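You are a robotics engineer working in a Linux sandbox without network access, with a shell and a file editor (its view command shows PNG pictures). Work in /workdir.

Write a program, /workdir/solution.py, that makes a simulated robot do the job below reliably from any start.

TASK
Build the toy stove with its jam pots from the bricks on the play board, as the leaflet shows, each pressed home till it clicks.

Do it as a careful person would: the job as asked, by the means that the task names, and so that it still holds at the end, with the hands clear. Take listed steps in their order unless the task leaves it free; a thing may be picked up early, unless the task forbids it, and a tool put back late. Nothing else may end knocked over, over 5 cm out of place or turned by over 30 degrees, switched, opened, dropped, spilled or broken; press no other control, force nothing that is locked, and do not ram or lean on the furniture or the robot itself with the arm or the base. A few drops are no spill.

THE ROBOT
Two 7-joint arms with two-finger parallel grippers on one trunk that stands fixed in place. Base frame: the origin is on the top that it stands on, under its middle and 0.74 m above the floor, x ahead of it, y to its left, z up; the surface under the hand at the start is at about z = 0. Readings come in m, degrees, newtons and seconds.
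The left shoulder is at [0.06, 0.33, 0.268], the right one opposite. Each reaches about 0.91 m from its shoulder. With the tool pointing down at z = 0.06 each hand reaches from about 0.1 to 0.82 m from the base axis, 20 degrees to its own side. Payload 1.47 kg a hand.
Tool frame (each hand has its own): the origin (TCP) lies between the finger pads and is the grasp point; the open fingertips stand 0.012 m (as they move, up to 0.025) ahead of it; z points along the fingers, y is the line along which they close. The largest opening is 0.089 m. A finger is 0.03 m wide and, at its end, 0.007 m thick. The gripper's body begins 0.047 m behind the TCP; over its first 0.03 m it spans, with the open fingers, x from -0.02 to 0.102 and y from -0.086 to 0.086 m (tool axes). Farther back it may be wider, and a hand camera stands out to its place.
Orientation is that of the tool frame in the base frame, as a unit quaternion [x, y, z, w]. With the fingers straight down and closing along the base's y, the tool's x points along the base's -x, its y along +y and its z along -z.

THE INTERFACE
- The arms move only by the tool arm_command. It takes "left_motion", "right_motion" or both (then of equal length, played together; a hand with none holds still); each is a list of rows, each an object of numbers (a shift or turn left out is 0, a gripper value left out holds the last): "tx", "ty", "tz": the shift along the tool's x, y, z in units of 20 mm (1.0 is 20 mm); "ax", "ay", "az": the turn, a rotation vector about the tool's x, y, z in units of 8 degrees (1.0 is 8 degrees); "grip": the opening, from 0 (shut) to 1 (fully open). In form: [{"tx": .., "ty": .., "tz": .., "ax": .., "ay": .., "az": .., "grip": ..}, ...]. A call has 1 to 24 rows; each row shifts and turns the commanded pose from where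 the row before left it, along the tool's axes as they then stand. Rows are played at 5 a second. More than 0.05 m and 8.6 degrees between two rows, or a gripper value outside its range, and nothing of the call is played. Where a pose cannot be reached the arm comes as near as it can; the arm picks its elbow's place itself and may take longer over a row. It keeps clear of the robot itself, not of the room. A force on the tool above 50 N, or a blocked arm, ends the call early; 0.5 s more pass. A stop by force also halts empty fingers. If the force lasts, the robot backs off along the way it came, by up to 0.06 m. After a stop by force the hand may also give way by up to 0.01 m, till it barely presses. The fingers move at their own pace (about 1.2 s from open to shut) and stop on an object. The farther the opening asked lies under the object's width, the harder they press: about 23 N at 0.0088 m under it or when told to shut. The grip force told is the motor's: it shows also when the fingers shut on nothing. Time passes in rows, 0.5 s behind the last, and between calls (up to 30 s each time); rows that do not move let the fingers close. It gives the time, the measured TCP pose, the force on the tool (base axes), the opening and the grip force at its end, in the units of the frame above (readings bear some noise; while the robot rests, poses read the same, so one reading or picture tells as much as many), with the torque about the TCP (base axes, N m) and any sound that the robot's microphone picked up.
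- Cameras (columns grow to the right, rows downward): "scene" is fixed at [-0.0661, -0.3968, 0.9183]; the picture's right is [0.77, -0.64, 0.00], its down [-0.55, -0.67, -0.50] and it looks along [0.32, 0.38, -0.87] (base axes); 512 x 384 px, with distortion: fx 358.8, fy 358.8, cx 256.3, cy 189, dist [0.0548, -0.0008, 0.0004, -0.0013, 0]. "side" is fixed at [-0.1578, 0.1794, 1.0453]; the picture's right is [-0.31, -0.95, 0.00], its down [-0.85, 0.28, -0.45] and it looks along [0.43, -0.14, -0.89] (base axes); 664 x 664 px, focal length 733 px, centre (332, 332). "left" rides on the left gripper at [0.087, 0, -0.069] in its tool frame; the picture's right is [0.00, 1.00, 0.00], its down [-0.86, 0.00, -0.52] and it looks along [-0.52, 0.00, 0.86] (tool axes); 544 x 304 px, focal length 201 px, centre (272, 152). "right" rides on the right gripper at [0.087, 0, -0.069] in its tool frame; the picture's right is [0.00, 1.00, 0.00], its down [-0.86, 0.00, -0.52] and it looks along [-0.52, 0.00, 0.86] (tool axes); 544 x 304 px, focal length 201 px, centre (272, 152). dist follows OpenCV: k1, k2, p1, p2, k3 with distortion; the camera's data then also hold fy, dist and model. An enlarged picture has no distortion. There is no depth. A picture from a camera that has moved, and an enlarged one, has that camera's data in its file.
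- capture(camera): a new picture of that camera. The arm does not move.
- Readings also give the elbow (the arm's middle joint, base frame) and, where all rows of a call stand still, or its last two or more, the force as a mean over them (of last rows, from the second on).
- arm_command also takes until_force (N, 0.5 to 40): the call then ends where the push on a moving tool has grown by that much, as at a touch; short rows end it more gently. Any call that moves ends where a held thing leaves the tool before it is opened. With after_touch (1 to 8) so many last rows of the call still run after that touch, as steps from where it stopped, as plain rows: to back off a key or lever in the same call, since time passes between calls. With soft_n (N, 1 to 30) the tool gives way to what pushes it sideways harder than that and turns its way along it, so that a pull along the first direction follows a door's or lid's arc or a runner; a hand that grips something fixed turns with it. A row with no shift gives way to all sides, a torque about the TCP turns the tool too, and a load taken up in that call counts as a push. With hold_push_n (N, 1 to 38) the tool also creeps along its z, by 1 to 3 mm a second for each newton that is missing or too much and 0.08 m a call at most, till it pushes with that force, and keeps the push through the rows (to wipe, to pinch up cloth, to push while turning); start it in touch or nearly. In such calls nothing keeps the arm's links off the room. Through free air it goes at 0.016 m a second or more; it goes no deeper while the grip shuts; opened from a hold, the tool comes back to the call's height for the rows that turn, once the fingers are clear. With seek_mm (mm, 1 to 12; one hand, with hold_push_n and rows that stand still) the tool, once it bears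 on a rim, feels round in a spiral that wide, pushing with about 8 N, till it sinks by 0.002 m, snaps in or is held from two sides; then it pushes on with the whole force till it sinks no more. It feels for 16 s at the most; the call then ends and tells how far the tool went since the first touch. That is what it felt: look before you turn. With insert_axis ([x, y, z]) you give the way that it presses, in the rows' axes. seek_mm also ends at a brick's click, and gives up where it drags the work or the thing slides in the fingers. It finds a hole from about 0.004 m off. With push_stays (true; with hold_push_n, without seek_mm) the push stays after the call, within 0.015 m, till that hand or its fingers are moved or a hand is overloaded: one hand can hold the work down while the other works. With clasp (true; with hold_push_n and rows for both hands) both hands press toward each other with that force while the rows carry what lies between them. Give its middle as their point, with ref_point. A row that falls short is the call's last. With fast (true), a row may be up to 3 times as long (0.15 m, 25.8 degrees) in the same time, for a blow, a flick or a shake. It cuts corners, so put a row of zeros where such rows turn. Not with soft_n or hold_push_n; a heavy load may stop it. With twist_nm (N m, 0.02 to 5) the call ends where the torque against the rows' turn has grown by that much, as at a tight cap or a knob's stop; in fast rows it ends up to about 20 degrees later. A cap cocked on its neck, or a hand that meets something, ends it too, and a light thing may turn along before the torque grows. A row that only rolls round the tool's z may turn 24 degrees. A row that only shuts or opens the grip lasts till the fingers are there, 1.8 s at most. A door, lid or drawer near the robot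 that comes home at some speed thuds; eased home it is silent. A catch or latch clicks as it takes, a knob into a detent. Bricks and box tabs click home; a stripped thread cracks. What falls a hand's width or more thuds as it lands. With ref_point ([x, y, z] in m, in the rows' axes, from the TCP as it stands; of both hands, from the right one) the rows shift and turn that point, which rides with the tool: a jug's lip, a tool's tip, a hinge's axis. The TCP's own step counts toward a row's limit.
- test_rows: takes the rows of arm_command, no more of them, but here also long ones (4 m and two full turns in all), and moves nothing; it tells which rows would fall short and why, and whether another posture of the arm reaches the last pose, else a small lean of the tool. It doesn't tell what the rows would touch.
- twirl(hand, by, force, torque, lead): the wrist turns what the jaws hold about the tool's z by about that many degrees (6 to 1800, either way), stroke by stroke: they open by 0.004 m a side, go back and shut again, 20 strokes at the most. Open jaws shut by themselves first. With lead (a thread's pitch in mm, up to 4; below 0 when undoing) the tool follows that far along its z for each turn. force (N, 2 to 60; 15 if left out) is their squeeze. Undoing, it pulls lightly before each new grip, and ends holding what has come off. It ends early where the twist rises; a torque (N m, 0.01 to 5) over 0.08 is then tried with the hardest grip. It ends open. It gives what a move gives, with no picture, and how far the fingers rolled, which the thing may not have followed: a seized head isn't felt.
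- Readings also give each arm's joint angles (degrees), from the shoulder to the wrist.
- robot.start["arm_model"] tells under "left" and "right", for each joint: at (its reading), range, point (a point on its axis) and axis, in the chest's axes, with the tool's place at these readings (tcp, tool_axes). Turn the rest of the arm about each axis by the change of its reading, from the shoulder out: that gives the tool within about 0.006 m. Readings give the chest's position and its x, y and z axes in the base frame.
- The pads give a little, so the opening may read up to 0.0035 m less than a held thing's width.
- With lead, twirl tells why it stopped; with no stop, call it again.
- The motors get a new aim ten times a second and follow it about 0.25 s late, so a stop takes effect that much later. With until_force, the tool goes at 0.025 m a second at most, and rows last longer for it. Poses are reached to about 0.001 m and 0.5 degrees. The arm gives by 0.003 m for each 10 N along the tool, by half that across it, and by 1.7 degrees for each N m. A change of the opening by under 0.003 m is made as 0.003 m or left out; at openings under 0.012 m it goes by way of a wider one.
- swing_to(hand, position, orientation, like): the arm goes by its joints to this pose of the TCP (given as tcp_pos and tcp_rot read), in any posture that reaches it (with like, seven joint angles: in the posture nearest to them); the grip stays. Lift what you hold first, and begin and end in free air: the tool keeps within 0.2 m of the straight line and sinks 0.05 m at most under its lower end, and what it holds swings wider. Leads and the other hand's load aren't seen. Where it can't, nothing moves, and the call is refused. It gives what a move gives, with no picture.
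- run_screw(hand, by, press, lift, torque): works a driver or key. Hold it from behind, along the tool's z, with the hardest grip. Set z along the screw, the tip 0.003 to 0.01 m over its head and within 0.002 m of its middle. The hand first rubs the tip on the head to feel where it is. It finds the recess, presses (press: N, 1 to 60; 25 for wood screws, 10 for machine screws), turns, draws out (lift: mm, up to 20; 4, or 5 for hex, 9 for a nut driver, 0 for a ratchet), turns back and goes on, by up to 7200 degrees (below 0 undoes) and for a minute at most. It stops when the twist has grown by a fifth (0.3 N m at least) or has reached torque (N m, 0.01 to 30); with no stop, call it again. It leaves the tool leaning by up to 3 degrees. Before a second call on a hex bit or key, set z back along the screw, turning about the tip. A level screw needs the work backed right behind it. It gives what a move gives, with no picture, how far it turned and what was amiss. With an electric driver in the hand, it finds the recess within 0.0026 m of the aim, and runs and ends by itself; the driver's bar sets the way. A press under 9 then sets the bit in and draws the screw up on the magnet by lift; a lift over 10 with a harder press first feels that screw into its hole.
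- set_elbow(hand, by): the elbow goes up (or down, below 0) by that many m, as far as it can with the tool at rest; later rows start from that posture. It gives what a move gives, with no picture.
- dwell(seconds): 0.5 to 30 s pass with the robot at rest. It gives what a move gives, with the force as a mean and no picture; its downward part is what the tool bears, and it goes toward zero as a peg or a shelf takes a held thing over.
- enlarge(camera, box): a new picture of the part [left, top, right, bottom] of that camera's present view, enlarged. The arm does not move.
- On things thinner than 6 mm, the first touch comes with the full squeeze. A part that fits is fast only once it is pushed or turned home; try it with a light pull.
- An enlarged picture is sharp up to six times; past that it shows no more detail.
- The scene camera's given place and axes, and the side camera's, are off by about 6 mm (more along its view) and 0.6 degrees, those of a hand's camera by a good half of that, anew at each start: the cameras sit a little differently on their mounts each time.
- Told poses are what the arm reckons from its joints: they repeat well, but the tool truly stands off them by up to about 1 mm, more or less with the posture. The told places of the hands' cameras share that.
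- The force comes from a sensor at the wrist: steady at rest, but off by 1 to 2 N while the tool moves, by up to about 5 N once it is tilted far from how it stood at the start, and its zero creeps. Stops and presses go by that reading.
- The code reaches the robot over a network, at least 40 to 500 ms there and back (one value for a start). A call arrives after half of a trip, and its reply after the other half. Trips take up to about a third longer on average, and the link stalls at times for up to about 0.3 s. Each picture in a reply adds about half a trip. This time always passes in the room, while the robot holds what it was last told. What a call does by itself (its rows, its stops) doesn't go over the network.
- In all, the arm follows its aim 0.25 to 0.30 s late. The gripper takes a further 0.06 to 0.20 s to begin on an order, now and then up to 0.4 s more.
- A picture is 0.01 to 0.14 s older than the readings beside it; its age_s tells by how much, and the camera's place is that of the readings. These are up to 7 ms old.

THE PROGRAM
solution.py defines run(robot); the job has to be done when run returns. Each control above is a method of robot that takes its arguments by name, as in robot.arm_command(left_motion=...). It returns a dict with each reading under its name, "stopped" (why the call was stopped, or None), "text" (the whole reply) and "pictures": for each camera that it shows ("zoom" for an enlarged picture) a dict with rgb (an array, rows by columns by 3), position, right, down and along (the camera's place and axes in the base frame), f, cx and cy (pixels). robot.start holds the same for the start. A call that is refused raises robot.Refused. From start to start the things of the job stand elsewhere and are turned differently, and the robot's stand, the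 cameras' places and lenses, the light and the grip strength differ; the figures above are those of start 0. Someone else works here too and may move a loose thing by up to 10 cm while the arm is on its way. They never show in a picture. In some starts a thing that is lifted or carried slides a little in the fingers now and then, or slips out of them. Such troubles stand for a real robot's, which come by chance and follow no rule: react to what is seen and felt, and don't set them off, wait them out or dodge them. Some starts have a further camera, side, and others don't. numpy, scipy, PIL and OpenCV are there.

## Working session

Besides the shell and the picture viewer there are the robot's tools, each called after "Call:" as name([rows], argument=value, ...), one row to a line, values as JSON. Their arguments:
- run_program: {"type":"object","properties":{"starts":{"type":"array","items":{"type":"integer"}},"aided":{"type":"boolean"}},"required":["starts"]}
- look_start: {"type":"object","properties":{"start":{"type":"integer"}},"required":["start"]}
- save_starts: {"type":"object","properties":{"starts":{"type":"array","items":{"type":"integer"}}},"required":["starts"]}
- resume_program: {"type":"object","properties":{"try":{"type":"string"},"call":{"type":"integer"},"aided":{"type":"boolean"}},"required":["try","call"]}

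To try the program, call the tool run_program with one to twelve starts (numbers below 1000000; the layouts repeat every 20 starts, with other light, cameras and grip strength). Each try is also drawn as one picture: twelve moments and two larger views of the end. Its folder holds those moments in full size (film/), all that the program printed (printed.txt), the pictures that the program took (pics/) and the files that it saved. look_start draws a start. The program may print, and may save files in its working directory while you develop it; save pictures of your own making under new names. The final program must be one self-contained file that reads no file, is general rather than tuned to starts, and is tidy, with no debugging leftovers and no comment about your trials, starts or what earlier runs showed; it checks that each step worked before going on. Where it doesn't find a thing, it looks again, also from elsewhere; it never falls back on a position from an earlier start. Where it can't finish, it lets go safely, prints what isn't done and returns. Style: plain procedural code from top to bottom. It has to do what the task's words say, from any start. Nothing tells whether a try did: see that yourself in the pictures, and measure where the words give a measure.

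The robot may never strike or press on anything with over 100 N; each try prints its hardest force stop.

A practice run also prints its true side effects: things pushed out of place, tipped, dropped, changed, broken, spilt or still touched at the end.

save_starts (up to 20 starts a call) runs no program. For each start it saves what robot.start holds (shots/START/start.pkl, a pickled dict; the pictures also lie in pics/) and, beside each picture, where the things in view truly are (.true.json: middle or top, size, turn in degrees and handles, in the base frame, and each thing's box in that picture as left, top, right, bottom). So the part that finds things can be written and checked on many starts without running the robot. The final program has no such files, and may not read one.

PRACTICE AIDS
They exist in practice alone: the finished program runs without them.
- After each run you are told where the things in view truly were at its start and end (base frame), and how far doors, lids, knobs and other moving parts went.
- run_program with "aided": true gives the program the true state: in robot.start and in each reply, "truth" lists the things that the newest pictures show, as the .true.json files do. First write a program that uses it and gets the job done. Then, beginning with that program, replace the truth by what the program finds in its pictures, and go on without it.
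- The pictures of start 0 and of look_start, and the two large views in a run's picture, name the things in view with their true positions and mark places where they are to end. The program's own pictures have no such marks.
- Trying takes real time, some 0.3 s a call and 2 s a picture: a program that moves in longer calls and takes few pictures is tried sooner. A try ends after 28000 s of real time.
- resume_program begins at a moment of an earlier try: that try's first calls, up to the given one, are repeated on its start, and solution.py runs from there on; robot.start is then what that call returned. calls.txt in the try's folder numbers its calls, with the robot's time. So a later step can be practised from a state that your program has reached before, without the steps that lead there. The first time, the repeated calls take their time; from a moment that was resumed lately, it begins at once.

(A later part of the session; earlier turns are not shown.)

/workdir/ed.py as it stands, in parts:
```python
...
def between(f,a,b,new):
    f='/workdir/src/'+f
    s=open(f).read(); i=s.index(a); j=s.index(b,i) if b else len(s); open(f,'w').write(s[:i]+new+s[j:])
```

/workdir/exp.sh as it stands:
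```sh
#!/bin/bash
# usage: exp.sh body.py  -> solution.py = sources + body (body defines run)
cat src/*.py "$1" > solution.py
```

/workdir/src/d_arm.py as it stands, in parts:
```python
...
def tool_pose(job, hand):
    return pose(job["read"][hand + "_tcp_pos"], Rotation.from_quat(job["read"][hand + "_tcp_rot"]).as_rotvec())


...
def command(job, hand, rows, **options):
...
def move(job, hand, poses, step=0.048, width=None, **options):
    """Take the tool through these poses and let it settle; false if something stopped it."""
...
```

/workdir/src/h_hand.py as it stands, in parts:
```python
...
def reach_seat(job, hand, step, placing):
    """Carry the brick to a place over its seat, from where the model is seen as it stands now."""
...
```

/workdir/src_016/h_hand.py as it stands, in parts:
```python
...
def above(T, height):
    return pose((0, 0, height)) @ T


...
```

```bash
cd /workdir && ls runs | tail -8 && cat lg.sh && W=260 ./lg.sh runs/020_start20 | head -120
```

```text
015_start8
016_start20
016_start21
016_start31
017_start20
018_start20
019_start0
020_start20
#!/bin/bash
# condensed log: lg.sh RUN [from-time] [to-time]
awk -v a=${2:-0} -v b=${3:-99999} '$1+0>=a && $1+0<=b || $1+0==0' runs/$1/log.txt | grep -v "other arm gap" | sed 's/stopped in row.*asked.*/TOUCH/; s/; the commanded.*//; s/, .insert_axis.: \[[^]]*\]//; s/, .soft_n.: 1.5//; s/ \[ *-\?[0-9]\+ \+-\?[0-9]\+ \+-\?[0-9]\+ \+-\?[0-9]\+ \+-\?[0-9]\+ \+-\?[0-9]\+ \+-\?[0-9]\+\]//; s/  */ /g' | cut -c1-${W:-190}awk: fatal: cannot open file `runs/runs/020_start20/log.txt' for reading: No such file or directory
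```

```bash
cd /workdir && cat src/a_model.py src/g_plan.py
```

```text
"""Build the toy stove with its jam pots from the loose bricks around the play board."""
from functools import lru_cache
from itertools import product

import cv2
import numpy as np
from scipy import ndimage
from scipy.optimize import least_squares
from scipy.spatial.transform import Rotation

# ---------------------------------------------------------------- the bricks and the leaflet

PITCH, TALL, FLAT = 0.016, 0.0192, 0.0064
STUD_R, HOLE_R, STUD_H, PLAY, SEAM = 0.00464, 0.0029, 0.00425, 0.00025, 0.0004
WALL, TUBE_R, PIN_R = 0.0024, (0.0048, 0.0065), (0.003,)
BOARD = 0.006

# shape: studs along its x, studs along its y, height of the body, round or not
SHAPES = {
    "base plate": (8, 6, FLAT, False),
    "2x3 brick": (3, 2, TALL, False),
    "3x3 plate": (3, 3, FLAT, False),
    "1x6 brick": (6, 1, TALL, False),
    "1x2 brick": (2, 1, TALL, False),
    "round brick": (2, 2, TALL, True),
    "round plate": (2, 2, FLAT, True),
    "small round brick": (1, 1, TALL, True),
}

# The leaflet's steps: colour, shape, first column from the left, first row from the front,
# height above the base plate's top, and the turn of the brick's long side against the plate's.
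HOB = 2 * TALL + FLAT
STEPS = (
    ("black", "2x3 brick", 3, 1, 0, 90),
    ("white", "2x3 brick", 1, 1, 0, 90),
    ("white", "2x3 brick", 5, 1, 0, 90),
    ("orange", "2x3 brick", 3, 1, TALL, 90),
    ("white", "2x3 brick", 1, 1, TALL, 90),
    ("white", "2x3 brick", 5, 1, TALL, 90),
    ("grey", "3x3 plate", 1, 1, 2 * TALL, 0),
    ("grey", "3x3 plate", 4, 1, 2 * TALL, 0),
    ("white", "1x6 brick", 1, 3, HOB, 0),
    ("purple", "round brick", 1, 1, HOB, 0),
    ("blue", "round brick", 5, 1, HOB, 0),
    ("red", "round plate", 1, 1, HOB + TALL, 0),
    ("blue", "round brick", 5, 1, HOB + TALL, 0),
    ("yellow", "1x2 brick", 3, 3, HOB + TALL, 0),
    ("black", "round plate", 5, 1, HOB + 2 * TALL, 0),
    ("red", "small round brick", 7, 0, 0, 0),
)

# ---------------------------------------------------------------- poses, as 4 x 4 matrices


def pose(position=(0, 0, 0), turn=(0, 0, 0)):
    """The pose with this position and this rotation vector (radians)."""
    T = np.eye(4)
    T[:3, :3] = cv2.Rodrigues(np.array(turn, float))[0]
    T[:3, 3] = position
    return T


def spin(axis, degrees):
    return pose(turn=np.eye(3)["xyz".index(axis)] * np.radians(degrees))


def above(T, height):
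    return pose((0, 0, height)) @ T


def inverse(T):
    out = np.eye(4)
    out[:3, :3] = T[:3, :3].T
    out[:3, 3] = -T[:3, :3].T @ T[:3, 3]
    return out


def apply(T, points):
    return np.asarray(points) @ T[:3, :3].T + T[:3, 3]


def turn_of(T):
    return Rotation.from_matrix(T[:3, :3]).as_rotvec()


def norm(v):
    return np.linalg.norm(v, axis=-1)


def wrap(degrees, period=360):
    return (degrees + period / 2) % period - period / 2


def heading(v):
    return np.degrees(np.arctan2(v[1], v[0]))


def tilt_of(T):
    return np.degrees(np.arccos(np.clip(T[2, 2], -1, 1)))


# ---------------------------------------------------------------- edge models
# A solid is (pose of its middle, half sizes, round or not). A brick's origin is the middle of its foot.


def half_size(shape):
    nx, ny, height, _ = SHAPES[shape]
    return np.array([nx * PITCH / 2 - PLAY, ny * PITCH / 2 - PLAY, height / 2])


def seat_of(step):
    """Where a step's brick belongs, in the base plate's axes."""
    _, shape, column, row, height, turn = step
    wide, deep = SHAPES[shape][1::-1] if turn else SHAPES[shape][:2]
    return pose(((column + wide / 2 - 4) * PITCH, (row + deep / 2 - 3) * PITCH, FLAT + height)) @ spin("z", turn)


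def symmetry(shape):
    """The least turn, in degrees, that leaves a brick as it was."""
    nx, ny = SHAPES[shape][:2]
    return 180 if nx != ny else 90 if nx > 1 else 15


def middle_of(shape, T):
    return apply(T, (0, 0, SHAPES[shape][2] / 2))


def stud_places(shape):
    nx, ny, height, _ = SHAPES[shape]
    return [np.array([(i - (nx - 1) / 2) * PITCH, (j - (ny - 1) / 2) * PITCH, height])
            for i in range(nx) for j in range(ny)]


def body_solid(shape, T):
    half = half_size(shape)
    return T @ pose((0, 0, half[2])), half, SHAPES[shape][3]


def solids_of(shape, T):
    stud = np.array([STUD_R, STUD_R, STUD_H / 2])
    return [body_solid(shape, T)] + [(T @ pose(p + (0, 0, STUD_H / 2)), stud, True) for p in stud_places(shape)]


def line_samples(a, b, step):
    a, b = np.array(a, float), np.array(b, float)
    count = max(2, int(norm(b - a) / step))
    points = a + (b - a) * ((np.arange(count) + 0.5) / count)[:, None]
    return np.hstack([points, np.tile((b - a) / norm(b - a), (count, 1))])


def circle_samples(centre, radius, step):
    count = max(12, 4 * int(np.pi * radius / step / 2))
    angle = (np.arange(count) + 0.5) * 2 * np.pi / count
    c, s, zero = np.cos(angle), np.sin(angle), np.zeros(count)
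    return np.hstack([np.asarray(centre) + radius * np.stack([c, s, zero], 1), np.stack([-s, c, zero], 1)])


def edges_of(shape, eye, step):
    """Rows of (point, direction) on a brick's edges as seen from eye, all in the brick's axes."""
    a, b, _ = half_size(shape)
    nx, ny, height, is_round = SHAPES[shape]
    foot = SEAM if eye[2] > 0 else 0

    def corners(inset, z):
        return [(x * (a - inset), y * (b - inset), z) for x, y in ((1, 1), (-1, 1), (-1, -1), (1, -1))]

    def ring(inset, z):
        if is_round:
            return [circle_samples((0, 0, z), a - inset, step)]
        return [line_samples(p, q, step) for p, q in zip(corners(inset, z), np.roll(corners(inset, z), 1, 0))]

    rows, uprights = ring(0, height) + ring(0, foot), corners(0, foot)
    if is_round:
        angles = np.arctan2(eye[1], eye[0]) + np.array([-1, 1]) * np.arccos(a / max(norm(eye[:2]), a))
        uprights = [(a * np.cos(angle), a * np.sin(angle), foot) for angle in angles if norm(eye[:2]) > 1.05 * a]
    rows += [line_samples(p, (*p[:2], height), step) for p in uprights]
    for p in stud_places(shape):
        top = p + (0, 0, STUD_H)
        rows += [circle_samples(top, STUD_R, step), circle_samples(top, HOLE_R, step), circle_samples(p, STUD_R, step)]
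    if eye[2] < 0:
        rows += ring(WALL, 0)
        for i, j in product(range(nx - 1), range(max(ny - 1, 1))):
            centre = ((i + 1 - nx / 2) * PITCH, (j + 1 - ny / 2) * PITCH * (ny > 1), 0)
            rows += [circle_samples(centre, radius, step) for radius in (TUBE_R if ny > 1 else PIN_R)]
    return np.vstack(rows)


def hidden(points, eye, solids, skin=0.00015):
    """Which points cannot be seen from eye."""
    out = np.zeros(len(points), bool)
    for T, half, is_round in solids:
        start = (points - T[:3, 3]) @ T[:3, :3]
        way = (eye - points) @ T[:3, :3] + 1e-12
        half = half - skin
        t1, t2 = (-half - start) / way, (half - start) / way
        enter, leave = np.minimum(t1, t2), np.maximum(t1, t2)
        if is_round:
            a = way[:, 0] ** 2 + way[:, 1] ** 2
            b = start[:, 0] * way[:, 0] + start[:, 1] * way[:, 1]
            root = np.sqrt(np.maximum(b * b - a * (start[:, 0] ** 2 + start[:, 1] ** 2 - half[0] ** 2), 0))
            enter[:, 0], leave[:, 0] = (-b - root) / a, (-b + root) / a
        out |= np.maximum(enter.max(1), 0) < np.minimum(leave.min(1), 1)
    return out


def visible_edges(parts, T, eye, blockers, step):
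    """The edge samples, in the model's axes, that show when a model of (shape, pose) parts stands at T."""
    eye = apply(inverse(T), eye)
    rows, solids = [], [(inverse(T) @ B, half, is_round) for B, half, is_round in blockers]
    for shape, P in parts:
        own = edges_of(shape, apply(inverse(P), eye), step)
        rows.append(np.hstack([apply(P, own[:, :3]), own[:, 3:] @ P[:3, :3].T]))
        solids += solids_of(shape, P)
    rows = np.vstack(rows)
    for solid in sorted(solids, key=lambda solid: -solid[1].prod()):
        rows = rows[~hidden(rows[:, :3], eye, [solid])]
    return rows


# ---------------------------------------------------------------- choosing how to hold a brick
# A hold is a shape, its pose H in the tool's axes and its width between the fingers.

GIVE = 0.003
MARGIN = 0.004
WIDEST = 0.075
TURN_COST = 30


def by_cost(options):
    """The (cost, option) pairs that are possible at all, the cheapest first."""
    return sorted((pair for pair in options if pair[0] < np.inf), key=lambda pair: pair[0])


def cheapest(options, surcharge):
    """The option of least cost, from (cost, option) pairs and a further cost that is slow to work out."""
    least, best = np.inf, None
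    for cost, option in by_cost(options):
        if cost >= least:
            break
        cost += surcharge(option)
        if cost < least:
            least, best = cost, option
    return best and dict(best, cost=least)


def shortfall(gap, least, ample):
    """A cost that grows as a gap shrinks below what is ample."""
    return np.inf if gap < least else 3 * max((ample - gap) / (ample - least), 0) ** 2


def closing_frames(shape, up, step):
    """Axes, within the brick's, whose z is the side that lies up and whose y is a line to close along."""
    is_round = SHAPES[shape][3]
    if np.abs(up).argmax() == 2:
        frame, step = spin("x", 0 if up[2] > 0 else 180), step if is_round else 90
    else:
        frame, step = spin("z", heading(up) if is_round else 90 * round(heading(up) / 90)) @ spin("y", 90), 90
    return [frame @ spin("z", yaw) for yaw in range(0, 360, step)]


def holds_on(shape, frames, pitches, offsets):
    """Holds that bite well enough, each with its cost. The tool is pitched about the closing line and offset
    across it, and the fingertips end a little above the brick's underside or above studs there."""
    for frame in frames:
        points = apply(inverse(frame), surface_points(shape))
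        low, high = points.min(0), points.max(0)
        middle, width = (low + high) / 2, high[1] - low[1]
        faces = points[points[:, 1] < low[1] + 0.0002], points[points[:, 1] > high[1] - 0.0002]
        lifts = [lift + max(high[2] - low[2] - 0.032, 0) for lift in (0.0013, 0.0045, 0.008, 0.0105)]
        for pitch, offset, lift in product(pitches if width < WIDEST else (), offsets, lifts):
            height = low[2] + lift + FINGER_HALF * abs(np.sin(np.radians(pitch)))
            tips = pose((middle[0] + offset, middle[1], height)) @ spin("y", 180 + pitch)
            x, _, z = zip(*[apply(inverse(tips), face).T for face in faces])
            bite = min(np.minimum(-z[k], FINGER_HALF - np.abs(x[k])).max() for k in (0, 1))
            if bite > 0.003:
                H = inverse(frame @ tips @ pose((0, 0, -tip_reach(width - GIVE))))
                cost = 0.02 / min(bite, 0.011) + abs(pitch) / 12 + 50 * abs(offset) + 0.002 / (lift + 0.003)
                yield cost, {"shape": shape, "H": H, "width": width}


def boxes_round(hold):
    return gripper_boxes(hold["width"] - GIVE, hold["width"] + 2 * MARGIN)


def seat_obstacles(job, step, skip=()):
    """Points that the gripper could meet at a step's seat, in the seat's axes."""
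    seat = job["plate"] @ seat_of(step)
    points = apply(inverse(seat), obstacle_points(job, seat[:3, 3], skip))
    under = (np.abs(points[:, :2]) < half_size(step[1])[:2]).all(1) & (points[:, 2] < STUD_H + 0.0005)
    return points[(points[:, 2] > 0.0005) & ~under]


def seat_holds(job, step, skip):
    """The better holds with which a step's brick can be pressed home, each with its cost, the best first."""
    shape, points, holds = step[1], seat_obstacles(job, step, skip), []
    if (np.abs(points - (0, 0, SHAPES[shape][2] / 2)) < half_size(shape) - 0.001).all(1).any():
        return []
    for frame in closing_frames(shape, (0, 0, 1), 15):
        holds += by_cost((cost + shortfall(gap_to_points(inverse(hold["H"]), boxes_round(hold), points), 0.0018, 0.004), hold)
                         for cost, hold in holds_on(shape, [frame], (0, -10, 10), np.arange(-3, 4) * 0.0025))[:8]
    seat, eye = job["plate"] @ seat_of(step), job["mount"]["left"][:3, 3]
    holds = by_cost((cost + 2.5 * share_hidden(job, shape, seat, apply(seat @ inverse(hold["H"]), eye)), hold)
                    for cost, hold in holds)
    return [(cost, hold) for cost, hold in holds if cost < holds[0][0] + 3]


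def effort(job, hand, tool, inner=0.195):
    """What it costs this hand to work at a pose, with the other one parked."""
    wrist = tool[:3, 3] - WRIST * tool[:3, 2]
    apart = min(norm(point[:2] - job["parking"][other_hand(hand)][:2, 3]) for point in (tool[:3, 3], wrist))
    return strain(job, hand, tool, inner) + shortfall(apart, 0.2, 0.3) + 0.1 * (hand != job["busy"])


def crowding(job, hand, tool, hold, obstacles):
    """What it costs to open or shut the fingers round a brick at a pose."""
    for tried_hand, tried in job["tried"]:
        if tried_hand == hand and norm(tried[:3, 3] - tool[:3, 3]) < 0.02 and norm(turn_of(inverse(tried) @ tool)) < 0.3:
            return np.inf
    boxes = boxes_round(hold)
    if gap_to_floor(job, tool, boxes) < 0.0006 or lowest_of(tool, boxes[1:]) < BOARD + 0.004:
        return np.inf
    cost = shortfall(gap_to_tall_things(job, tool, boxes), 0.003, 0.025)
    return cost if cost == np.inf else cost + shortfall(gap_to_points(tool, boxes, obstacles), 0.0015, 0.008)


def best_pick(job, options):
    obstacles = {}

    def surcharge(plan):
        brick = plan["brick"]
        if id(brick) not in obstacles:
            obstacles[id(brick)] = obstacle_points(job, brick["T"][:3, 3], [brick])
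        return crowding(job, plan["hand"], plan["tool"], plan["hold"], obstacles[id(brick)])

    return cheapest(options, surcharge)


def direct_plan(job, step, bricks, holds):
    """The best way to take one of these bricks so that the same hand can press it home; None if there is none."""
    options, seat = [], job["plate"] @ seat_of(step)
    for (cost, hold), hand in product(holds, HANDS):
        placing = inverse(hold["H"])
        cost += effort(job, hand, seat @ placing, 0.212)
        for brick, turn in product(bricks if cost < np.inf else (), range(0, 360, symmetry(step[1]))):
            if tilt_of(brick["T"]) < 30:
                tool = brick["T"] @ spin("z", turn) @ placing
                plan = {"hand": hand, "brick": brick, "tool": tool, "placing": placing, "seating cost": cost,
                        "hold": dict(hold, H=inverse(tool) @ brick["T"])}
                options.append((cost + effort(job, hand, tool), plan))
    return best_pick(job, options)


def turns_needed(shape, up):
    """How many quarter turns, each with a new grip, set a brick upright that lies with this side up."""
    if abs(up[2]) > 0.7:
        return 0 if up[2] > 0 else 2
    return 1 if 2 * np.abs(np.cross(up, (0, 0, 1))) @ half_size(shape) < WIDEST else 2


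def ways_to_rest(hold):
    """The tool's poses, each with its cost, that stand a held brick on a floor at the origin."""
    shape, H = hold["shape"], hold["H"]
    across = np.cross(H[1, :3], (0, 0, 1))
    sides = [across / (norm(across) + 1e-9)] if SHAPES[shape][3] else list(np.eye(3)[:2])
    for side, sign in product(sides + [np.array([0, 0, 1])], (1, -1)):
        up = sign * H[:3, :3] @ side
        if up[2] < -0.48 and abs(up[1]) < 0.3:
            tool = downward((0, 0, 0), 0)
            axis = np.cross(tool[:3, :3] @ up, (0, 0, 1))
            tool = pose(turn=axis * np.arccos(min(-up[2], 1)) / (norm(axis) + 1e-12)) @ tool
            middle = middle_of(shape, tool @ H)
            tool = pose((-middle[0], -middle[1], -apply(tool @ H, surface_points(shape))[:, 2].min())) @ tool
            boxes = boxes_round(hold)
            drop = max(0.001 - lowest_of(tool, boxes[:1]), 0.0105 - lowest_of(tool, boxes[1:]), 0)
            if drop < 0.0045:
                yield TURN_COST * turns_needed(shape, sign * side) + 600 * drop, pose((0, 0, drop)) @ tool


def side_up(brick):
    """The direction, in a brick's axes, that lies nearest to the vertical."""
    up = brick["T"][2, :3]
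    if np.abs(up).argmax() == 2:
        return 0, 0, np.sign(up[2])
    step = 5 if SHAPES[brick["shape"]][3] else 90
    return tuple(np.round(spin("z", step * round(heading(up) / step))[:3, 0], 3))


@lru_cache
def relay_holds(shape, up):
    """The holds on a brick that lies with this side up. Their cost includes that of the turns still needed after."""
    reach, pitches = max(half_size(shape).max(), 0.016), (0, -12, 12, -24, 24, -35, 35, -45, 45, -55, 55)
    holds = holds_on(shape, closing_frames(shape, up, 30), pitches, np.linspace(-reach, reach, 9))
    if turns_needed(shape, up) == 0:
        return by_cost(holds)
    return by_cost((cost + min([np.inf] + [rest for rest, _ in ways_to_rest(hold)]), hold) for cost, hold in holds)


def relay_plan(job, bricks, must_turn=False):
    """The best way to take one of these bricks only to set it down, upright or nearer to that, in the open."""
    options = []
    for brick, hand in product(bricks, HANDS):
        limit = TURN_COST * turns_needed(brick["shape"], side_up(brick)) if must_turn else np.inf
        for cost, hold in relay_holds(brick["shape"], side_up(brick)):
            if cost < limit:
                tool = brick["T"] @ inverse(hold["H"])
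                options.append((cost + effort(job, hand, tool),
                                {"hand": hand, "brick": brick, "tool": tool, "placing": None, "hold": dict(hold)}))
    return best_pick(job, options)


def free_spots(job, shape):
    """Places on even, bare ground with room for a brick and the fingers, the nearest to the model first."""
    taken = footprints(job) | (job["room"] < 0.05) | (job["slant of bare"] > 1.5)
    taken |= cv2.morphologyEx(np.uint8(job["floor"] > 0), cv2.MORPH_GRADIENT, disc(1)) > 0
    clear = ndimage.distance_transform_edt(~taken) * CELL > norm(half_size(shape)[:2]) + 0.02
    spots = CELLS[::8, ::8][clear[::8, ::8]]
    return spots[np.argsort(norm(spots - job["plate"][:2, 3] - (0.1, 0)))][:60]


def resting_plan(job, hand, hold, step, holds):
    """Where to set a held brick down: upright if may be, and so that it can be taken again for its next turn
    or, with one of these holds, for the step."""
    options = []
    for (cost, tool), spot, yaw in product(ways_to_rest(hold), free_spots(job, hold["shape"]), range(0, 360, 30)):
        tool = pose((*spot, cell_value(job["floor"], spot))) @ spin("z", yaw) @ tool
        cost += effort(job, hand, tool, 0.212) + 4 * norm(spot - job["plate"][:2, 3] - (0.1, 0))
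        options.append((cost, {"tool": tool}))

    def surcharge(option):
        tool = option["tool"]
        brick = {"shape": hold["shape"], "T": tool @ hold["H"]}
        cost = crowding(job, hand, tool, hold, obstacle_points(job, tool[:3, 3]))
        if cost == np.inf or not holds:
            return cost
        onward = direct_plan(job, step, [brick], holds[:8]) if tilt_of(brick["T"]) < 30 else relay_plan(job, [brick], True)
        return cost + (10 if onward is None else 0)

    return cheapest(by_cost(options)[:150], surcharge)
```

```bash
cd /workdir && W=230 ./lg.sh 020_start20 | grep -v picture | head -110
```

```text
 666.0 > r 7 {'until_force': 4} [290.3 35. 123.5] yaw -149.8 lean 1.2 F [0.2, 0.2, 0.2] w 31.2 21 TOUCH
 667.6 > r 5 {'hold_push_n': 13} [290.1 35.3 122.4] yaw -149.8 lean 1.2 F [0.1, -1.1, 11.8] w 31.2 21
 669.3 > r 5 {'hold_push_n': 18} [290.2 35.3 121.9] yaw -149.8 lean 1.3 F [-1.2, -2.6, 18.4] w 31.6 21
 670.9 > r 5 {'hold_push_n': 22} [290.2 35.1 119.2] yaw -149.8 lean 1.2 F [0.0, 0.9, 18.9] w 31.6 21 heard: click
 671.9 > r 2 [289.6 34. 119.2] yaw -150.0 lean 1.1 F [2.9, 4.2, 6.5] w 31.6 21
 673.6 > r 1 [289.6 33.9 119.1] yaw -150.0 lean 1.1 F [0.2, -0.2, 0.0] w 39.6 0
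 674.8 > r 3 [287.3 31.2 164.1] yaw -149.5 lean 1.3 F [-0.2, -0.3, -0.1] w 39.6 0
 674.8 STEP 16
 674.8 plan left direct red cost 7.28 tool [169.7 222.9 35.2] [180. 10. -45.5] H [-5.5 0. 36.7] [172.9 7.1 -45.4]
 679.9 > r 11 [ 297.4 -264.1 250.4] yaw -168.3 lean 0.3 F [-0.5, -0.3, 0.1] w 39.6 0
 683.2 > l 13 [176.8 215.2 94.2] yaw 134.5 lean 10.3 F [0.1, 0.0, -0.2] w 23.6 0
 683.2 found red small round brick [160.7 230.6 0. ] [0. 0. 6.5] raw z -0.4 m 0.80 [ 1.36 1.54 -0.44 -2.7 ]
 683.2 again [-0.7 -0.7 0. ] [0. 0. 7.]
 684.6 > l 2 [173.7 217.2 75.2] yaw 134.5 lean 9.8 F [0.4, -0.1, 0.1] w 23.6 0
 688.0 > l 11 {'until_force': 6} [168.8 222.5 34.5] yaw 134.5 lean 9.7 F [0.1, 0.1, 0.1] w 23.6 0
 689.3 > l 1 [168.9 222.4 34.5] yaw 134.5 lean 10.2 F [0.1, 0.0, 0.3] w 15.6 21
 690.3 > l 2 [172.7 218.2 65.2] yaw 134.4 lean 9.8 F [0.2, 0.0, -0.2] w 15.6 20
 694.6 > l 18 [256.8 4.6 160.8] yaw 31.1 lean 9.9 F [0.2, 0.0, 0.1] w 15.6 20
 694.6 hold [-0.1 0.6 -0.3] [-0.4 -0.5 -0. ] q 0.83 H [-5.9 -0.2 36.4] [172.6 7.3 -45.4]
 694.6 plate [304.6 66.2 6.4] [ -0.2 -0. -89.2] q 0.72 outline -0.000
 696.5 > l 2 [253.2 1.3 156.7] yaw 30.9 lean 10.0 F [-0.3, 0.2, 0.2] w 15.6 21
 701.9 > l 24 {'until_force': 6} [252.3 2. 56.3] yaw 30.9 lean 10.4 F [0.2, 0.2, 0.2] w 15.6 21
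 701.9 hold [-0.1 0.8 -0.7] [ 0.2 -1. 0. ] q 0.69 H [-6.4 -0.6 37.2] [172.8 8.3 -45.6]
 701.9 plate [304.4 66.2 6. ] [ -0.2 0. -89.2] q 0.68 outline -0.000
 701.9 hover [ 1.2 -1.1 8.4] [ 0.4 -1. -14.9]
 703.4 > l 2 [253.7 2.4 53. ] yaw 30.8 lean 11.0 F [0.1, 0.1, 0.2] w 15.6 21
 703.4 before [0. 0.3 5.2] [0.1 0.2 0.1]
 704.8 > l 7 {'until_force': 4} [253.5 2.4 51.1] yaw 30.8 lean 11.0 F [-0.2, -0.3, 0.7] w 15.6 21 TOUCH
 706.4 > l 5 {'hold_push_n': 13} [253.5 0.5 49.9] yaw 30.9 lean 11.4 F [-0.9, 0.3, 11.5] w 15.6 21
 708.0 > l 5 {'hold_push_n': 18} [252.9 -0.1 48.8] yaw 30.9 lean 11.4 F [-1.0, 0.2, 16.0] w 15.6 20
 709.6 > l 5 {'hold_push_n': 22} [253.8 2.5 41.7] yaw 31.3 lean 11.7 F [-0.5, 3.7, 19.4] w 15.6 21 heard: click
 710.7 > l 2 [251. 4.8 42.5] yaw 31.0 lean 11.5 F [0.1, 0.4, -0.6] w 15.6 21
 710.7 after True [-2.1 -3. -5.2] [-0. 0.9 0.4]
 711.9 > l 1 [251.5 4.2 42.7] yaw 30.6 lean 11.5 F [0.0, 0.1, 0.2] w 23.6 0
 713.1 > l 3 [251.7 4.6 92.9] yaw 30.6 lean 11.3 F [0.0, 0.2, 0.3] w 23.6 0
 713.1 plate [303. 67.5 6.1] [ -0.2 0.1 -90.4] q 0.71 outline 0.003
 713.1 proud [-0. -0. -0.1] [-0.2 0.1 -0. ] q 0.80
 713.1 result True
 713.1 TIPS ('red', 'small round brick', 7, 0, 0, 0)
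 715.9 > l 7 [255.4 7.7 90.2] yaw 29.8 lean 0.1 F [0.1, 0.2, 0.0] w 39.6 0
 717.3 > l 1 [255.4 7.7 90.3] yaw 29.8 lean 0.1 F [0.0, 0.2, 0.1] w 0.0 17
 719.4 > l 7 {'until_force': 6} [254.7 7.4 66.1] yaw 29.8 lean 0.1 F [0.1, 0.0, 0.0] w 0.0 18
 721.3 > l 8 {'until_force': 4} [254.9 7.1 59.9] yaw 29.8 lean 0.1 F [-0.1, -0.1, 0.6] w 0.0 17 TOUCH
 723.0 > l 5 {'hold_push_n': 16} [254.7 7.1 59.5] yaw 29.8 lean 0.5 F [-0.2, 0.1, 15.2] w 0.0 16
 724.6 > l 5 {'hold_push_n': 22} [254.7 6.9 59.7] yaw 29.8 lean 0.9 F [-0.1, -1.0, 18.9] w 0.0 15
 726.2 > l 5 {'hold_push_n': 27} [254.5 6.9 59.6] yaw 29.7 lean 1.5 F [-0.6, -1.1, 22.9] w 0.0 15
 727.8 > l 5 {'hold_push_n': 32} [254. 6.5 58.9] yaw 29.9 lean 2.7 F [0.0, -1.1, 28.9] w 0.0 16
 729.5 > l 5 {'hold_push_n': 38} [253.7 6.3 58.7] yaw 30.0 lean 3.8 F [1.0, 0.2, 37.1] w 0.0 15
 730.5 > l 2 [250.3 14.8 59.8] yaw 30.2 lean 3.6 F [0.9, -1.4, 2.8] w 0.0 17 heard: pop
 731.5 > l 2 [254.9 9.3 99.3] yaw 29.7 lean 0.2 F [0.2, 0.4, 0.0] w 0.0 17
 731.5 clicks -1
 731.5 TIPS ('black', 'round plate', 5, 1, 0.0832, 0)
 733.0 > l 4 [287.4 35.5 160.8] yaw 29.5 lean 0.4 F [0.1, 0.3, 0.6] w 40.0 0
 734.5 > l 1 [287.3 35.5 160.7] yaw 29.5 lean 0.4 F [0.1, 0.2, 0.5] w 0.0 18
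 736.5 > l 7 {'until_force': 6} [286.4 35.1 136.5] yaw 29.5 lean 0.3 F [0.3, 0.0, -0.2] w 0.0 18
 738.4 > l 8 {'until_force': 4} [286.2 35.5 130.5] yaw 29.5 lean 0.3 F [-0.1, 0.6, 1.0] w 0.0 17 TOUCH
 740.1 > l 5 {'hold_push_n': 16} [286.2 35.3 130.2] yaw 29.5 lean 0.3 F [0.8, -0.3, 12.0] w 0.0 15
 741.7 > l 5 {'hold_push_n': 22} [286.2 35.2 130. ] yaw 29.5 lean 0.3 F [-0.5, 1.4, 21.1] w 0.0 14
 743.3 > l 5 {'hold_push_n': 27} [286.2 35.3 130.1] yaw 29.5 lean 0.3 F [-0.6, 1.5, 27.2] w 0.0 15
 744.9 > l 5 {'hold_push_n': 32} [286.2 35.3 130.1] yaw 29.4 lean 0.6 F [-0.3, 0.8, 30.9] w 0.0 15
 746.6 > l 5 {'hold_push_n': 38} [286.1 35.4 130. ] yaw 29.5 lean 0.9 F [1.1, -0.4, 35.7] w 0.0 15
 747.6 > l 2 [284.3 39.2 130.3] yaw 29.7 lean 0.4 F [2.1, -4.1, 8.0] w 0.0 15 heard: pop
 748.6 > l 2 [284.3 39.6 165.5] yaw 29.5 lean 0.8 F [0.1, 0.2, -0.1] w 0.0 18
 748.6 clicks -1
 748.6 TIPS ('yellow', '1x2 brick', 3, 3, 0.064, 0)
 749.7 > l 2 [311.6 67.6 154.4] yaw 29.7 lean 0.2 F [0.2, -0.1, -0.1] w 40.0 0
 751.2 > l 1 [311.5 67.6 154.3] yaw 29.7 lean 0.2 F [0.1, 0.0, -0.1] w 0.0 17
 753.2 > l 7 {'until_force': 6} [310.9 66.9 130.2] yaw 29.7 lean 0.2 F [-0.1, 0.2, 0.3] w 0.0 18
 755.1 > l 8 {'until_force': 4} [311.3 66.9 124.2] yaw 29.7 lean 0.2 F [0.0, 0.5, 0.7] w 0.0 18 TOUCH
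 756.7 > l 5 {'hold_push_n': 16} [311. 67.1 123.9] yaw 29.7 lean 0.3 F [0.1, -0.1, 14.5] w 0.0 15
 758.3 > l 5 {'hold_push_n': 22} [310.9 67.1 123.7] yaw 29.7 lean 0.5 F [-0.7, 0.4, 21.4] w 0.0 15
 759.9 > l 5 {'hold_push_n': 27} [310.6 67. 123.7] yaw 29.7 lean 0.6 F [-0.4, 1.3, 25.8] w 0.0 15
 761.6 > l 5 {'hold_push_n': 32} [310.6 67.1 123.6] yaw 29.7 lean 0.9 F [-1.2, 1.0, 31.7] w 0.0 15
 763.2 > l 5 {'hold_push_n': 38} [310.5 67.2 123.5] yaw 29.7 lean 1.2 F [0.2, -1.4, 34.3] w 0.0 15
 764.2 > l 2 [308.4 70.2 123.9] yaw 29.5 lean 0.6 F [3.1, -3.7, 8.3] w 0.0 15
 765.2 > l 2 [308.9 71.6 159. ] yaw 29.7 lean 0.8 F [0.2, -0.2, -0.1] w 0.0 17
 765.2 clicks 0
 765.2 TIPS ('red', 'round plate', 1, 1, 0.064, 0)
 766.6 > l 3 [286.6 99.1 141.1] yaw 29.7 lean 0.3 F [0.2, 0.0, 0.0] w 40.0 0
 768.2 > l 1 [286.6 99. 141.1] yaw 29.7 lean 0.3 F [0.2, -0.1, -0.1] w 0.0 18
 770.2 > l 7 {'until_force': 6} [287.1 99.2 117. ] yaw 29.7 lean 0.4 F [-0.1, 0.1, 0.2] w 0.0 17
 772.1 > l 8 {'until_force': 4} [287.2 98.8 111.5] yaw 29.7 lean 0.3 F [0.3, 0.0, 0.9] w 0.0 16 TOUCH
 773.8 > l 5 {'hold_push_n': 16} [287.2 98.9 111.2] yaw 29.7 lean 0.4 F [-0.3, -1.6, 12.5] w 0.0 15
 775.4 > l 5 {'hold_push_n': 22} [287.3 98.9 111.1] yaw 29.7 lean 0.3 F [0.1, -2.1, 20.7] w 0.0 15
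 777.0 > l 5 {'hold_push_n': 27} [287.3 99. 111. ] yaw 29.7 lean 0.3 F [0.1, -0.8, 25.3] w 0.0 15
 778.6 > l 5 {'hold_push_n': 32} [287.2 99. 111. ] yaw 29.7 lean 0.5 F [0.4, 0.4, 29.8] w 0.0 15
 780.3 > l 5 {'hold_push_n': 38} [287.4 99. 110.7] yaw 29.7 lean 0.8 F [-1.5, 0.9, 38.7] w 0.0 16
 781.4 > l 2 [284.1 103.1 111.2] yaw 29.8 lean 0.2 F [1.9, -3.7, 7.4] w 0.0 16
 782.4 > l 2 [284.4 102. 147.6] yaw 29.8 lean 0.6 F [-0.1, 0.2, 0.0] w 0.0 17
 782.4 clicks 0
 782.4 TIPS ('white', 'small round brick', 1, 3, 0.0448, 0)
 786.1 > l 15 [312.5 107.4 134.8] yaw 104.7 lean 0.2 F [-0.1, 0.0, 0.5] w 40.0 0
 787.5 > l 1 [312.5 107.4 134.8] yaw 104.5 lean 0.2 F [-0.1, 0.0, 0.4] w 0.0 17
 789.6 > l 7 {'until_force': 6} [311. 107.4 111.5] yaw 104.5 lean 0.2 F [0.0, -0.2, 0.4] w 0.0 17
 791.6 > l 8 {'until_force': 4} [311. 107.1 105. ] yaw 104.5 lean 0.2 F [-0.3, 0.3, 0.8] w 0.0 17 TOUCH
 793.2 > l 5 {'hold_push_n': 16} [311. 107.3 104.8] yaw 104.5 lean 0.6 F [-0.4, -1.4, 13.7] w 0.0 15
 794.8 > l 5 {'hold_push_n': 22} [311. 107.4 104.7] yaw 104.5 lean 0.7 F [0.8, -0.1, 19.6] w 0.0 16
 796.5 > l 5 {'hold_push_n': 27} [311. 107.4 104.6] yaw 104.6 lean 0.8 F [-1.0, -0.1, 26.4] w 0.0 15
 798.1 > l 5 {'hold_push_n': 32} [311. 107.5 104.6] yaw 104.6 lean 1.1 F [1.1, 0.1, 29.8] w 0.0 15
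 799.7 > l 5 {'hold_push_n': 38} [311. 107.6 104.5] yaw 104.5 lean 1.4 F [-0.7, -0.4, 36.2] w 0.0 15
 800.7 > l 2 [307. 112.2 104.7] yaw 104.6 lean 0.6 F [4.0, -2.8, 8.4] w 0.0 15
 801.8 > l 2 [308.3 109.7 139.8] yaw 104.7 lean 0.7 F [0.0, 0.1, 0.1] w 0.0 17
 801.8 clicks 0
 801.8 TIPS ('white', 'small round brick', 6, 3, 0.0448, 0)
 804.9 > l 12 [318.4 25.7 134.9] yaw 164.7 lean 0.3 F [0.1, 0.1, 0.2] w 40.0 0
 806.3 > l 1 [318.4 25.7 134.9] yaw 164.7 lean 0.3 F [0.2, 0.1, 0.2] w 0.0 17
 808.4 > l 7 {'until_force': 6} [318.5 24.8 110.6] yaw 164.7 lean 0.3 F [0.0, 0.0, 0.1] w 0.0 16
 810.2 > l 8 {'until_force': 4} [317.7 25.1 105. ] yaw 164.6 lean 0.3 F [-0.4, 0.0, 0.8] w 0.0 17 TOUCH
 811.9 > l 5 {'hold_push_n': 16} [318. 24.7 104.7] yaw 164.6 lean 0.4 F [-0.4, -0.1, 13.0] w 0.0 15
 813.5 > l 5 {'hold_push_n': 22} [318.2 24.6 104.6] yaw 164.1 lean 1.1 F [-0.3, 0.6, 20.6] w 0.0 16
```

```bash
cd /workdir && cat > /tmp/p.py <<'EOF'
from ed import *
between("h_hand.py", "def push_down(", "def reach_seat(", '''def bear_down(job, hand, force):
    """Bring the downward push to this force, giving way sideways as the arm bends."""
    down = [float(v) for v in -tool_pose(job, hand)[2, :3]]
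    command(job, hand, [{}] * 5, hold_push_n=force, soft_n=1.5, insert_axis=down)


def push_down(job, hand, depth, forces):
    """Go down by at most this depth till the tool touches, push with one force after another till a brick clicks,
    and ease off again."""
    goal, clicks, load = above(tool_pose(job, hand), -depth), max(job["clicks"], 0), 0
    touched = not move(job, hand, [goal], 0.0013, until_force=4)
    for force in forces:
        if touched and job["clicks"] <= clicks and tool_pose(job, hand)[2, 3] > goal[2, 3]:
            load = force
            bear_down(job, hand, load)
    while load > 1:
        load = max(load - 8, 1)
        bear_down(job, hand, load)


''')
EOF
cat ed.py; python3 /tmp/p.py && sed -n 75,105p src/h_hand.py && ./exp.sh e2.py
```

```text
def sub(f,a,b):
    f='/workdir/src/'+f
    s=open(f).read(); assert s.count(a)==1,(f,a,s.count(a)); open(f,'w').write(s.replace(a,b))
def between(f,a,b,new):
    f='/workdir/src/'+f
    s=open(f).read(); i=s.index(a); j=s.index(b,i) if b else len(s); open(f,'w').write(s[:i]+new+s[j:])
        T, quality = max((T, quality), fit(slid, 0.012), key=lambda result: result[1])
    log(job, "  hold", fmt(inverse(hold["H"]) @ inverse(tool) @ T), "q %.2f" % quality, "H", fmt(inverse(tool) @ T))  #D
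    if quality > 0.45:
        hold["H"] = inverse(tool) @ T
    return quality > 0.45


def seating_pose(seat, hold, placing):
    """The tool's pose, turned about as planned, that has the held brick on its seat."""
    turn = heading((placing @ hold["H"])[:3, 0])
    if symmetry(hold["shape"]) >= 90:
        turn -= wrap(turn, symmetry(hold["shape"]))
    return seat @ spin("z", turn) @ inverse(hold["H"])


def away_from_neighbours(job, step):
    """The direction, in the seat's axes, that leads off the bricks which stand close beside it."""
    points, half = seat_obstacles(job, step), half_size(step[1])[:2]
    points = points[(points[:, 2] > STUD_H + 0.001) & (np.abs(points[:, :2]) < half + 0.002).all(1), :2]
    way = -(np.sign(points) * (np.abs(points) > half)).sum(0)
    way = np.sign(way) * (np.abs(way) > 0.5 * np.abs(way).max())
    return np.array([*way, 0])


def bear_down(job, hand, force):
    """Bring the downward push to this force, giving way sideways as the arm bends."""
    down = [float(v) for v in -tool_pose(job, hand)[2, :3]]
    command(job, hand, [{}] * 5, hold_push_n=force, soft_n=1.5, insert_axis=down)


def push_down(job, hand, depth, forces):
```

Call:
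resume_program(try="016_start20", call=471)

```text
start 20: the program ran to its end; ended at 869 s after 131 calls; force stops 0; side effects: none; picture: runs/021_start20/film.png
truly, at the start (base frame, m): green base plate middle [0.301, 0.061, 0.011], turned -90.0 degrees; black two-by-three brick middle [0.248, 0.491, 0.012], turned -169.0 degrees; white two-by-three brick middle [0.448, 0.021, 0.018], turned -14.0 degrees; white two-by-three brick middle [0.456, 0.338, 0.018], turned 153.0 degrees; orange two-by-three brick middle [0.486, -0.22, 0.018], turned -1.0 degrees; white two-by-three brick middle [0.121, 0.428, 0.012], turned 123.0 degrees; white two-by-three brick middle [0.388, 0.416, 0.015], turned 74.0 degrees; dark grey three-by-three building plate middle [0.414, -0.243, 0.011], turned 6.0 degrees; dark grey three-by-three building plate middle [0.298, -0.052, 0.011], turned 81.0 degrees; white one-by-six brick middle [0.245, -0.19, 0.018], turned 101.0 degrees; purple round brick middle [0.163, -0.033, 0.012], turned 157.0 degrees; blue round brick middle [0.506, 0.162, 0.018], turned 96.0 degrees; red round plate middle [0.096, -0.217, 0.005], turned -117.0 degrees; blue round brick middle [0.087, 0.177, 0.012], turned -69.0 degrees; yellow one-by-two brick middle [0.398, 0.218, 0.018], turned 22.0 degrees; black round plate middle [0.35, -0.26, 0.011], turned -179.0 degrees
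truly, at the end (base frame, m): green base plate middle [0.302, 0.068, 0.011], turned -90.0 degrees; black two-by-three brick middle [0.294, 0.068, 0.024], turned 0.0 degrees; white two-by-three brick middle [0.294, 0.1, 0.043], turned 0.0 degrees; white two-by-three brick middle [0.294, 0.1, 0.024], turned 0.0 degrees; orange two-by-three brick middle [0.294, 0.068, 0.043], turned 0.0 degrees; white two-by-three brick middle [0.294, 0.036, 0.043], turned -180.0 degrees; white two-by-three brick middle [0.294, 0.036, 0.024], turned 0.0 degrees; dark grey three-by-three building plate middle [0.294, 0.044, 0.056], turned -180.0 degrees; dark grey three-by-three building plate middle [0.294, 0.092, 0.056], turned 90.0 degrees; white one-by-six brick middle [0.31, 0.068, 0.069], turned 90.0 degrees; purple round brick middle [0.286, 0.1, 0.069], turned -180.0 degrees; blue round brick middle [0.287, 0.036, 0.069], turned -180.0 degrees; red round plate middle [0.287, 0.1, 0.082], turned 90.0 degrees; blue round brick middle [0.287, 0.036, 0.088], turned 0.0 degrees; yellow one-by-two brick middle [0.311, 0.068, 0.088], turned -90.0 degrees; black round plate middle [0.287, 0.036, 0.101], turned 90.0 degrees
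```

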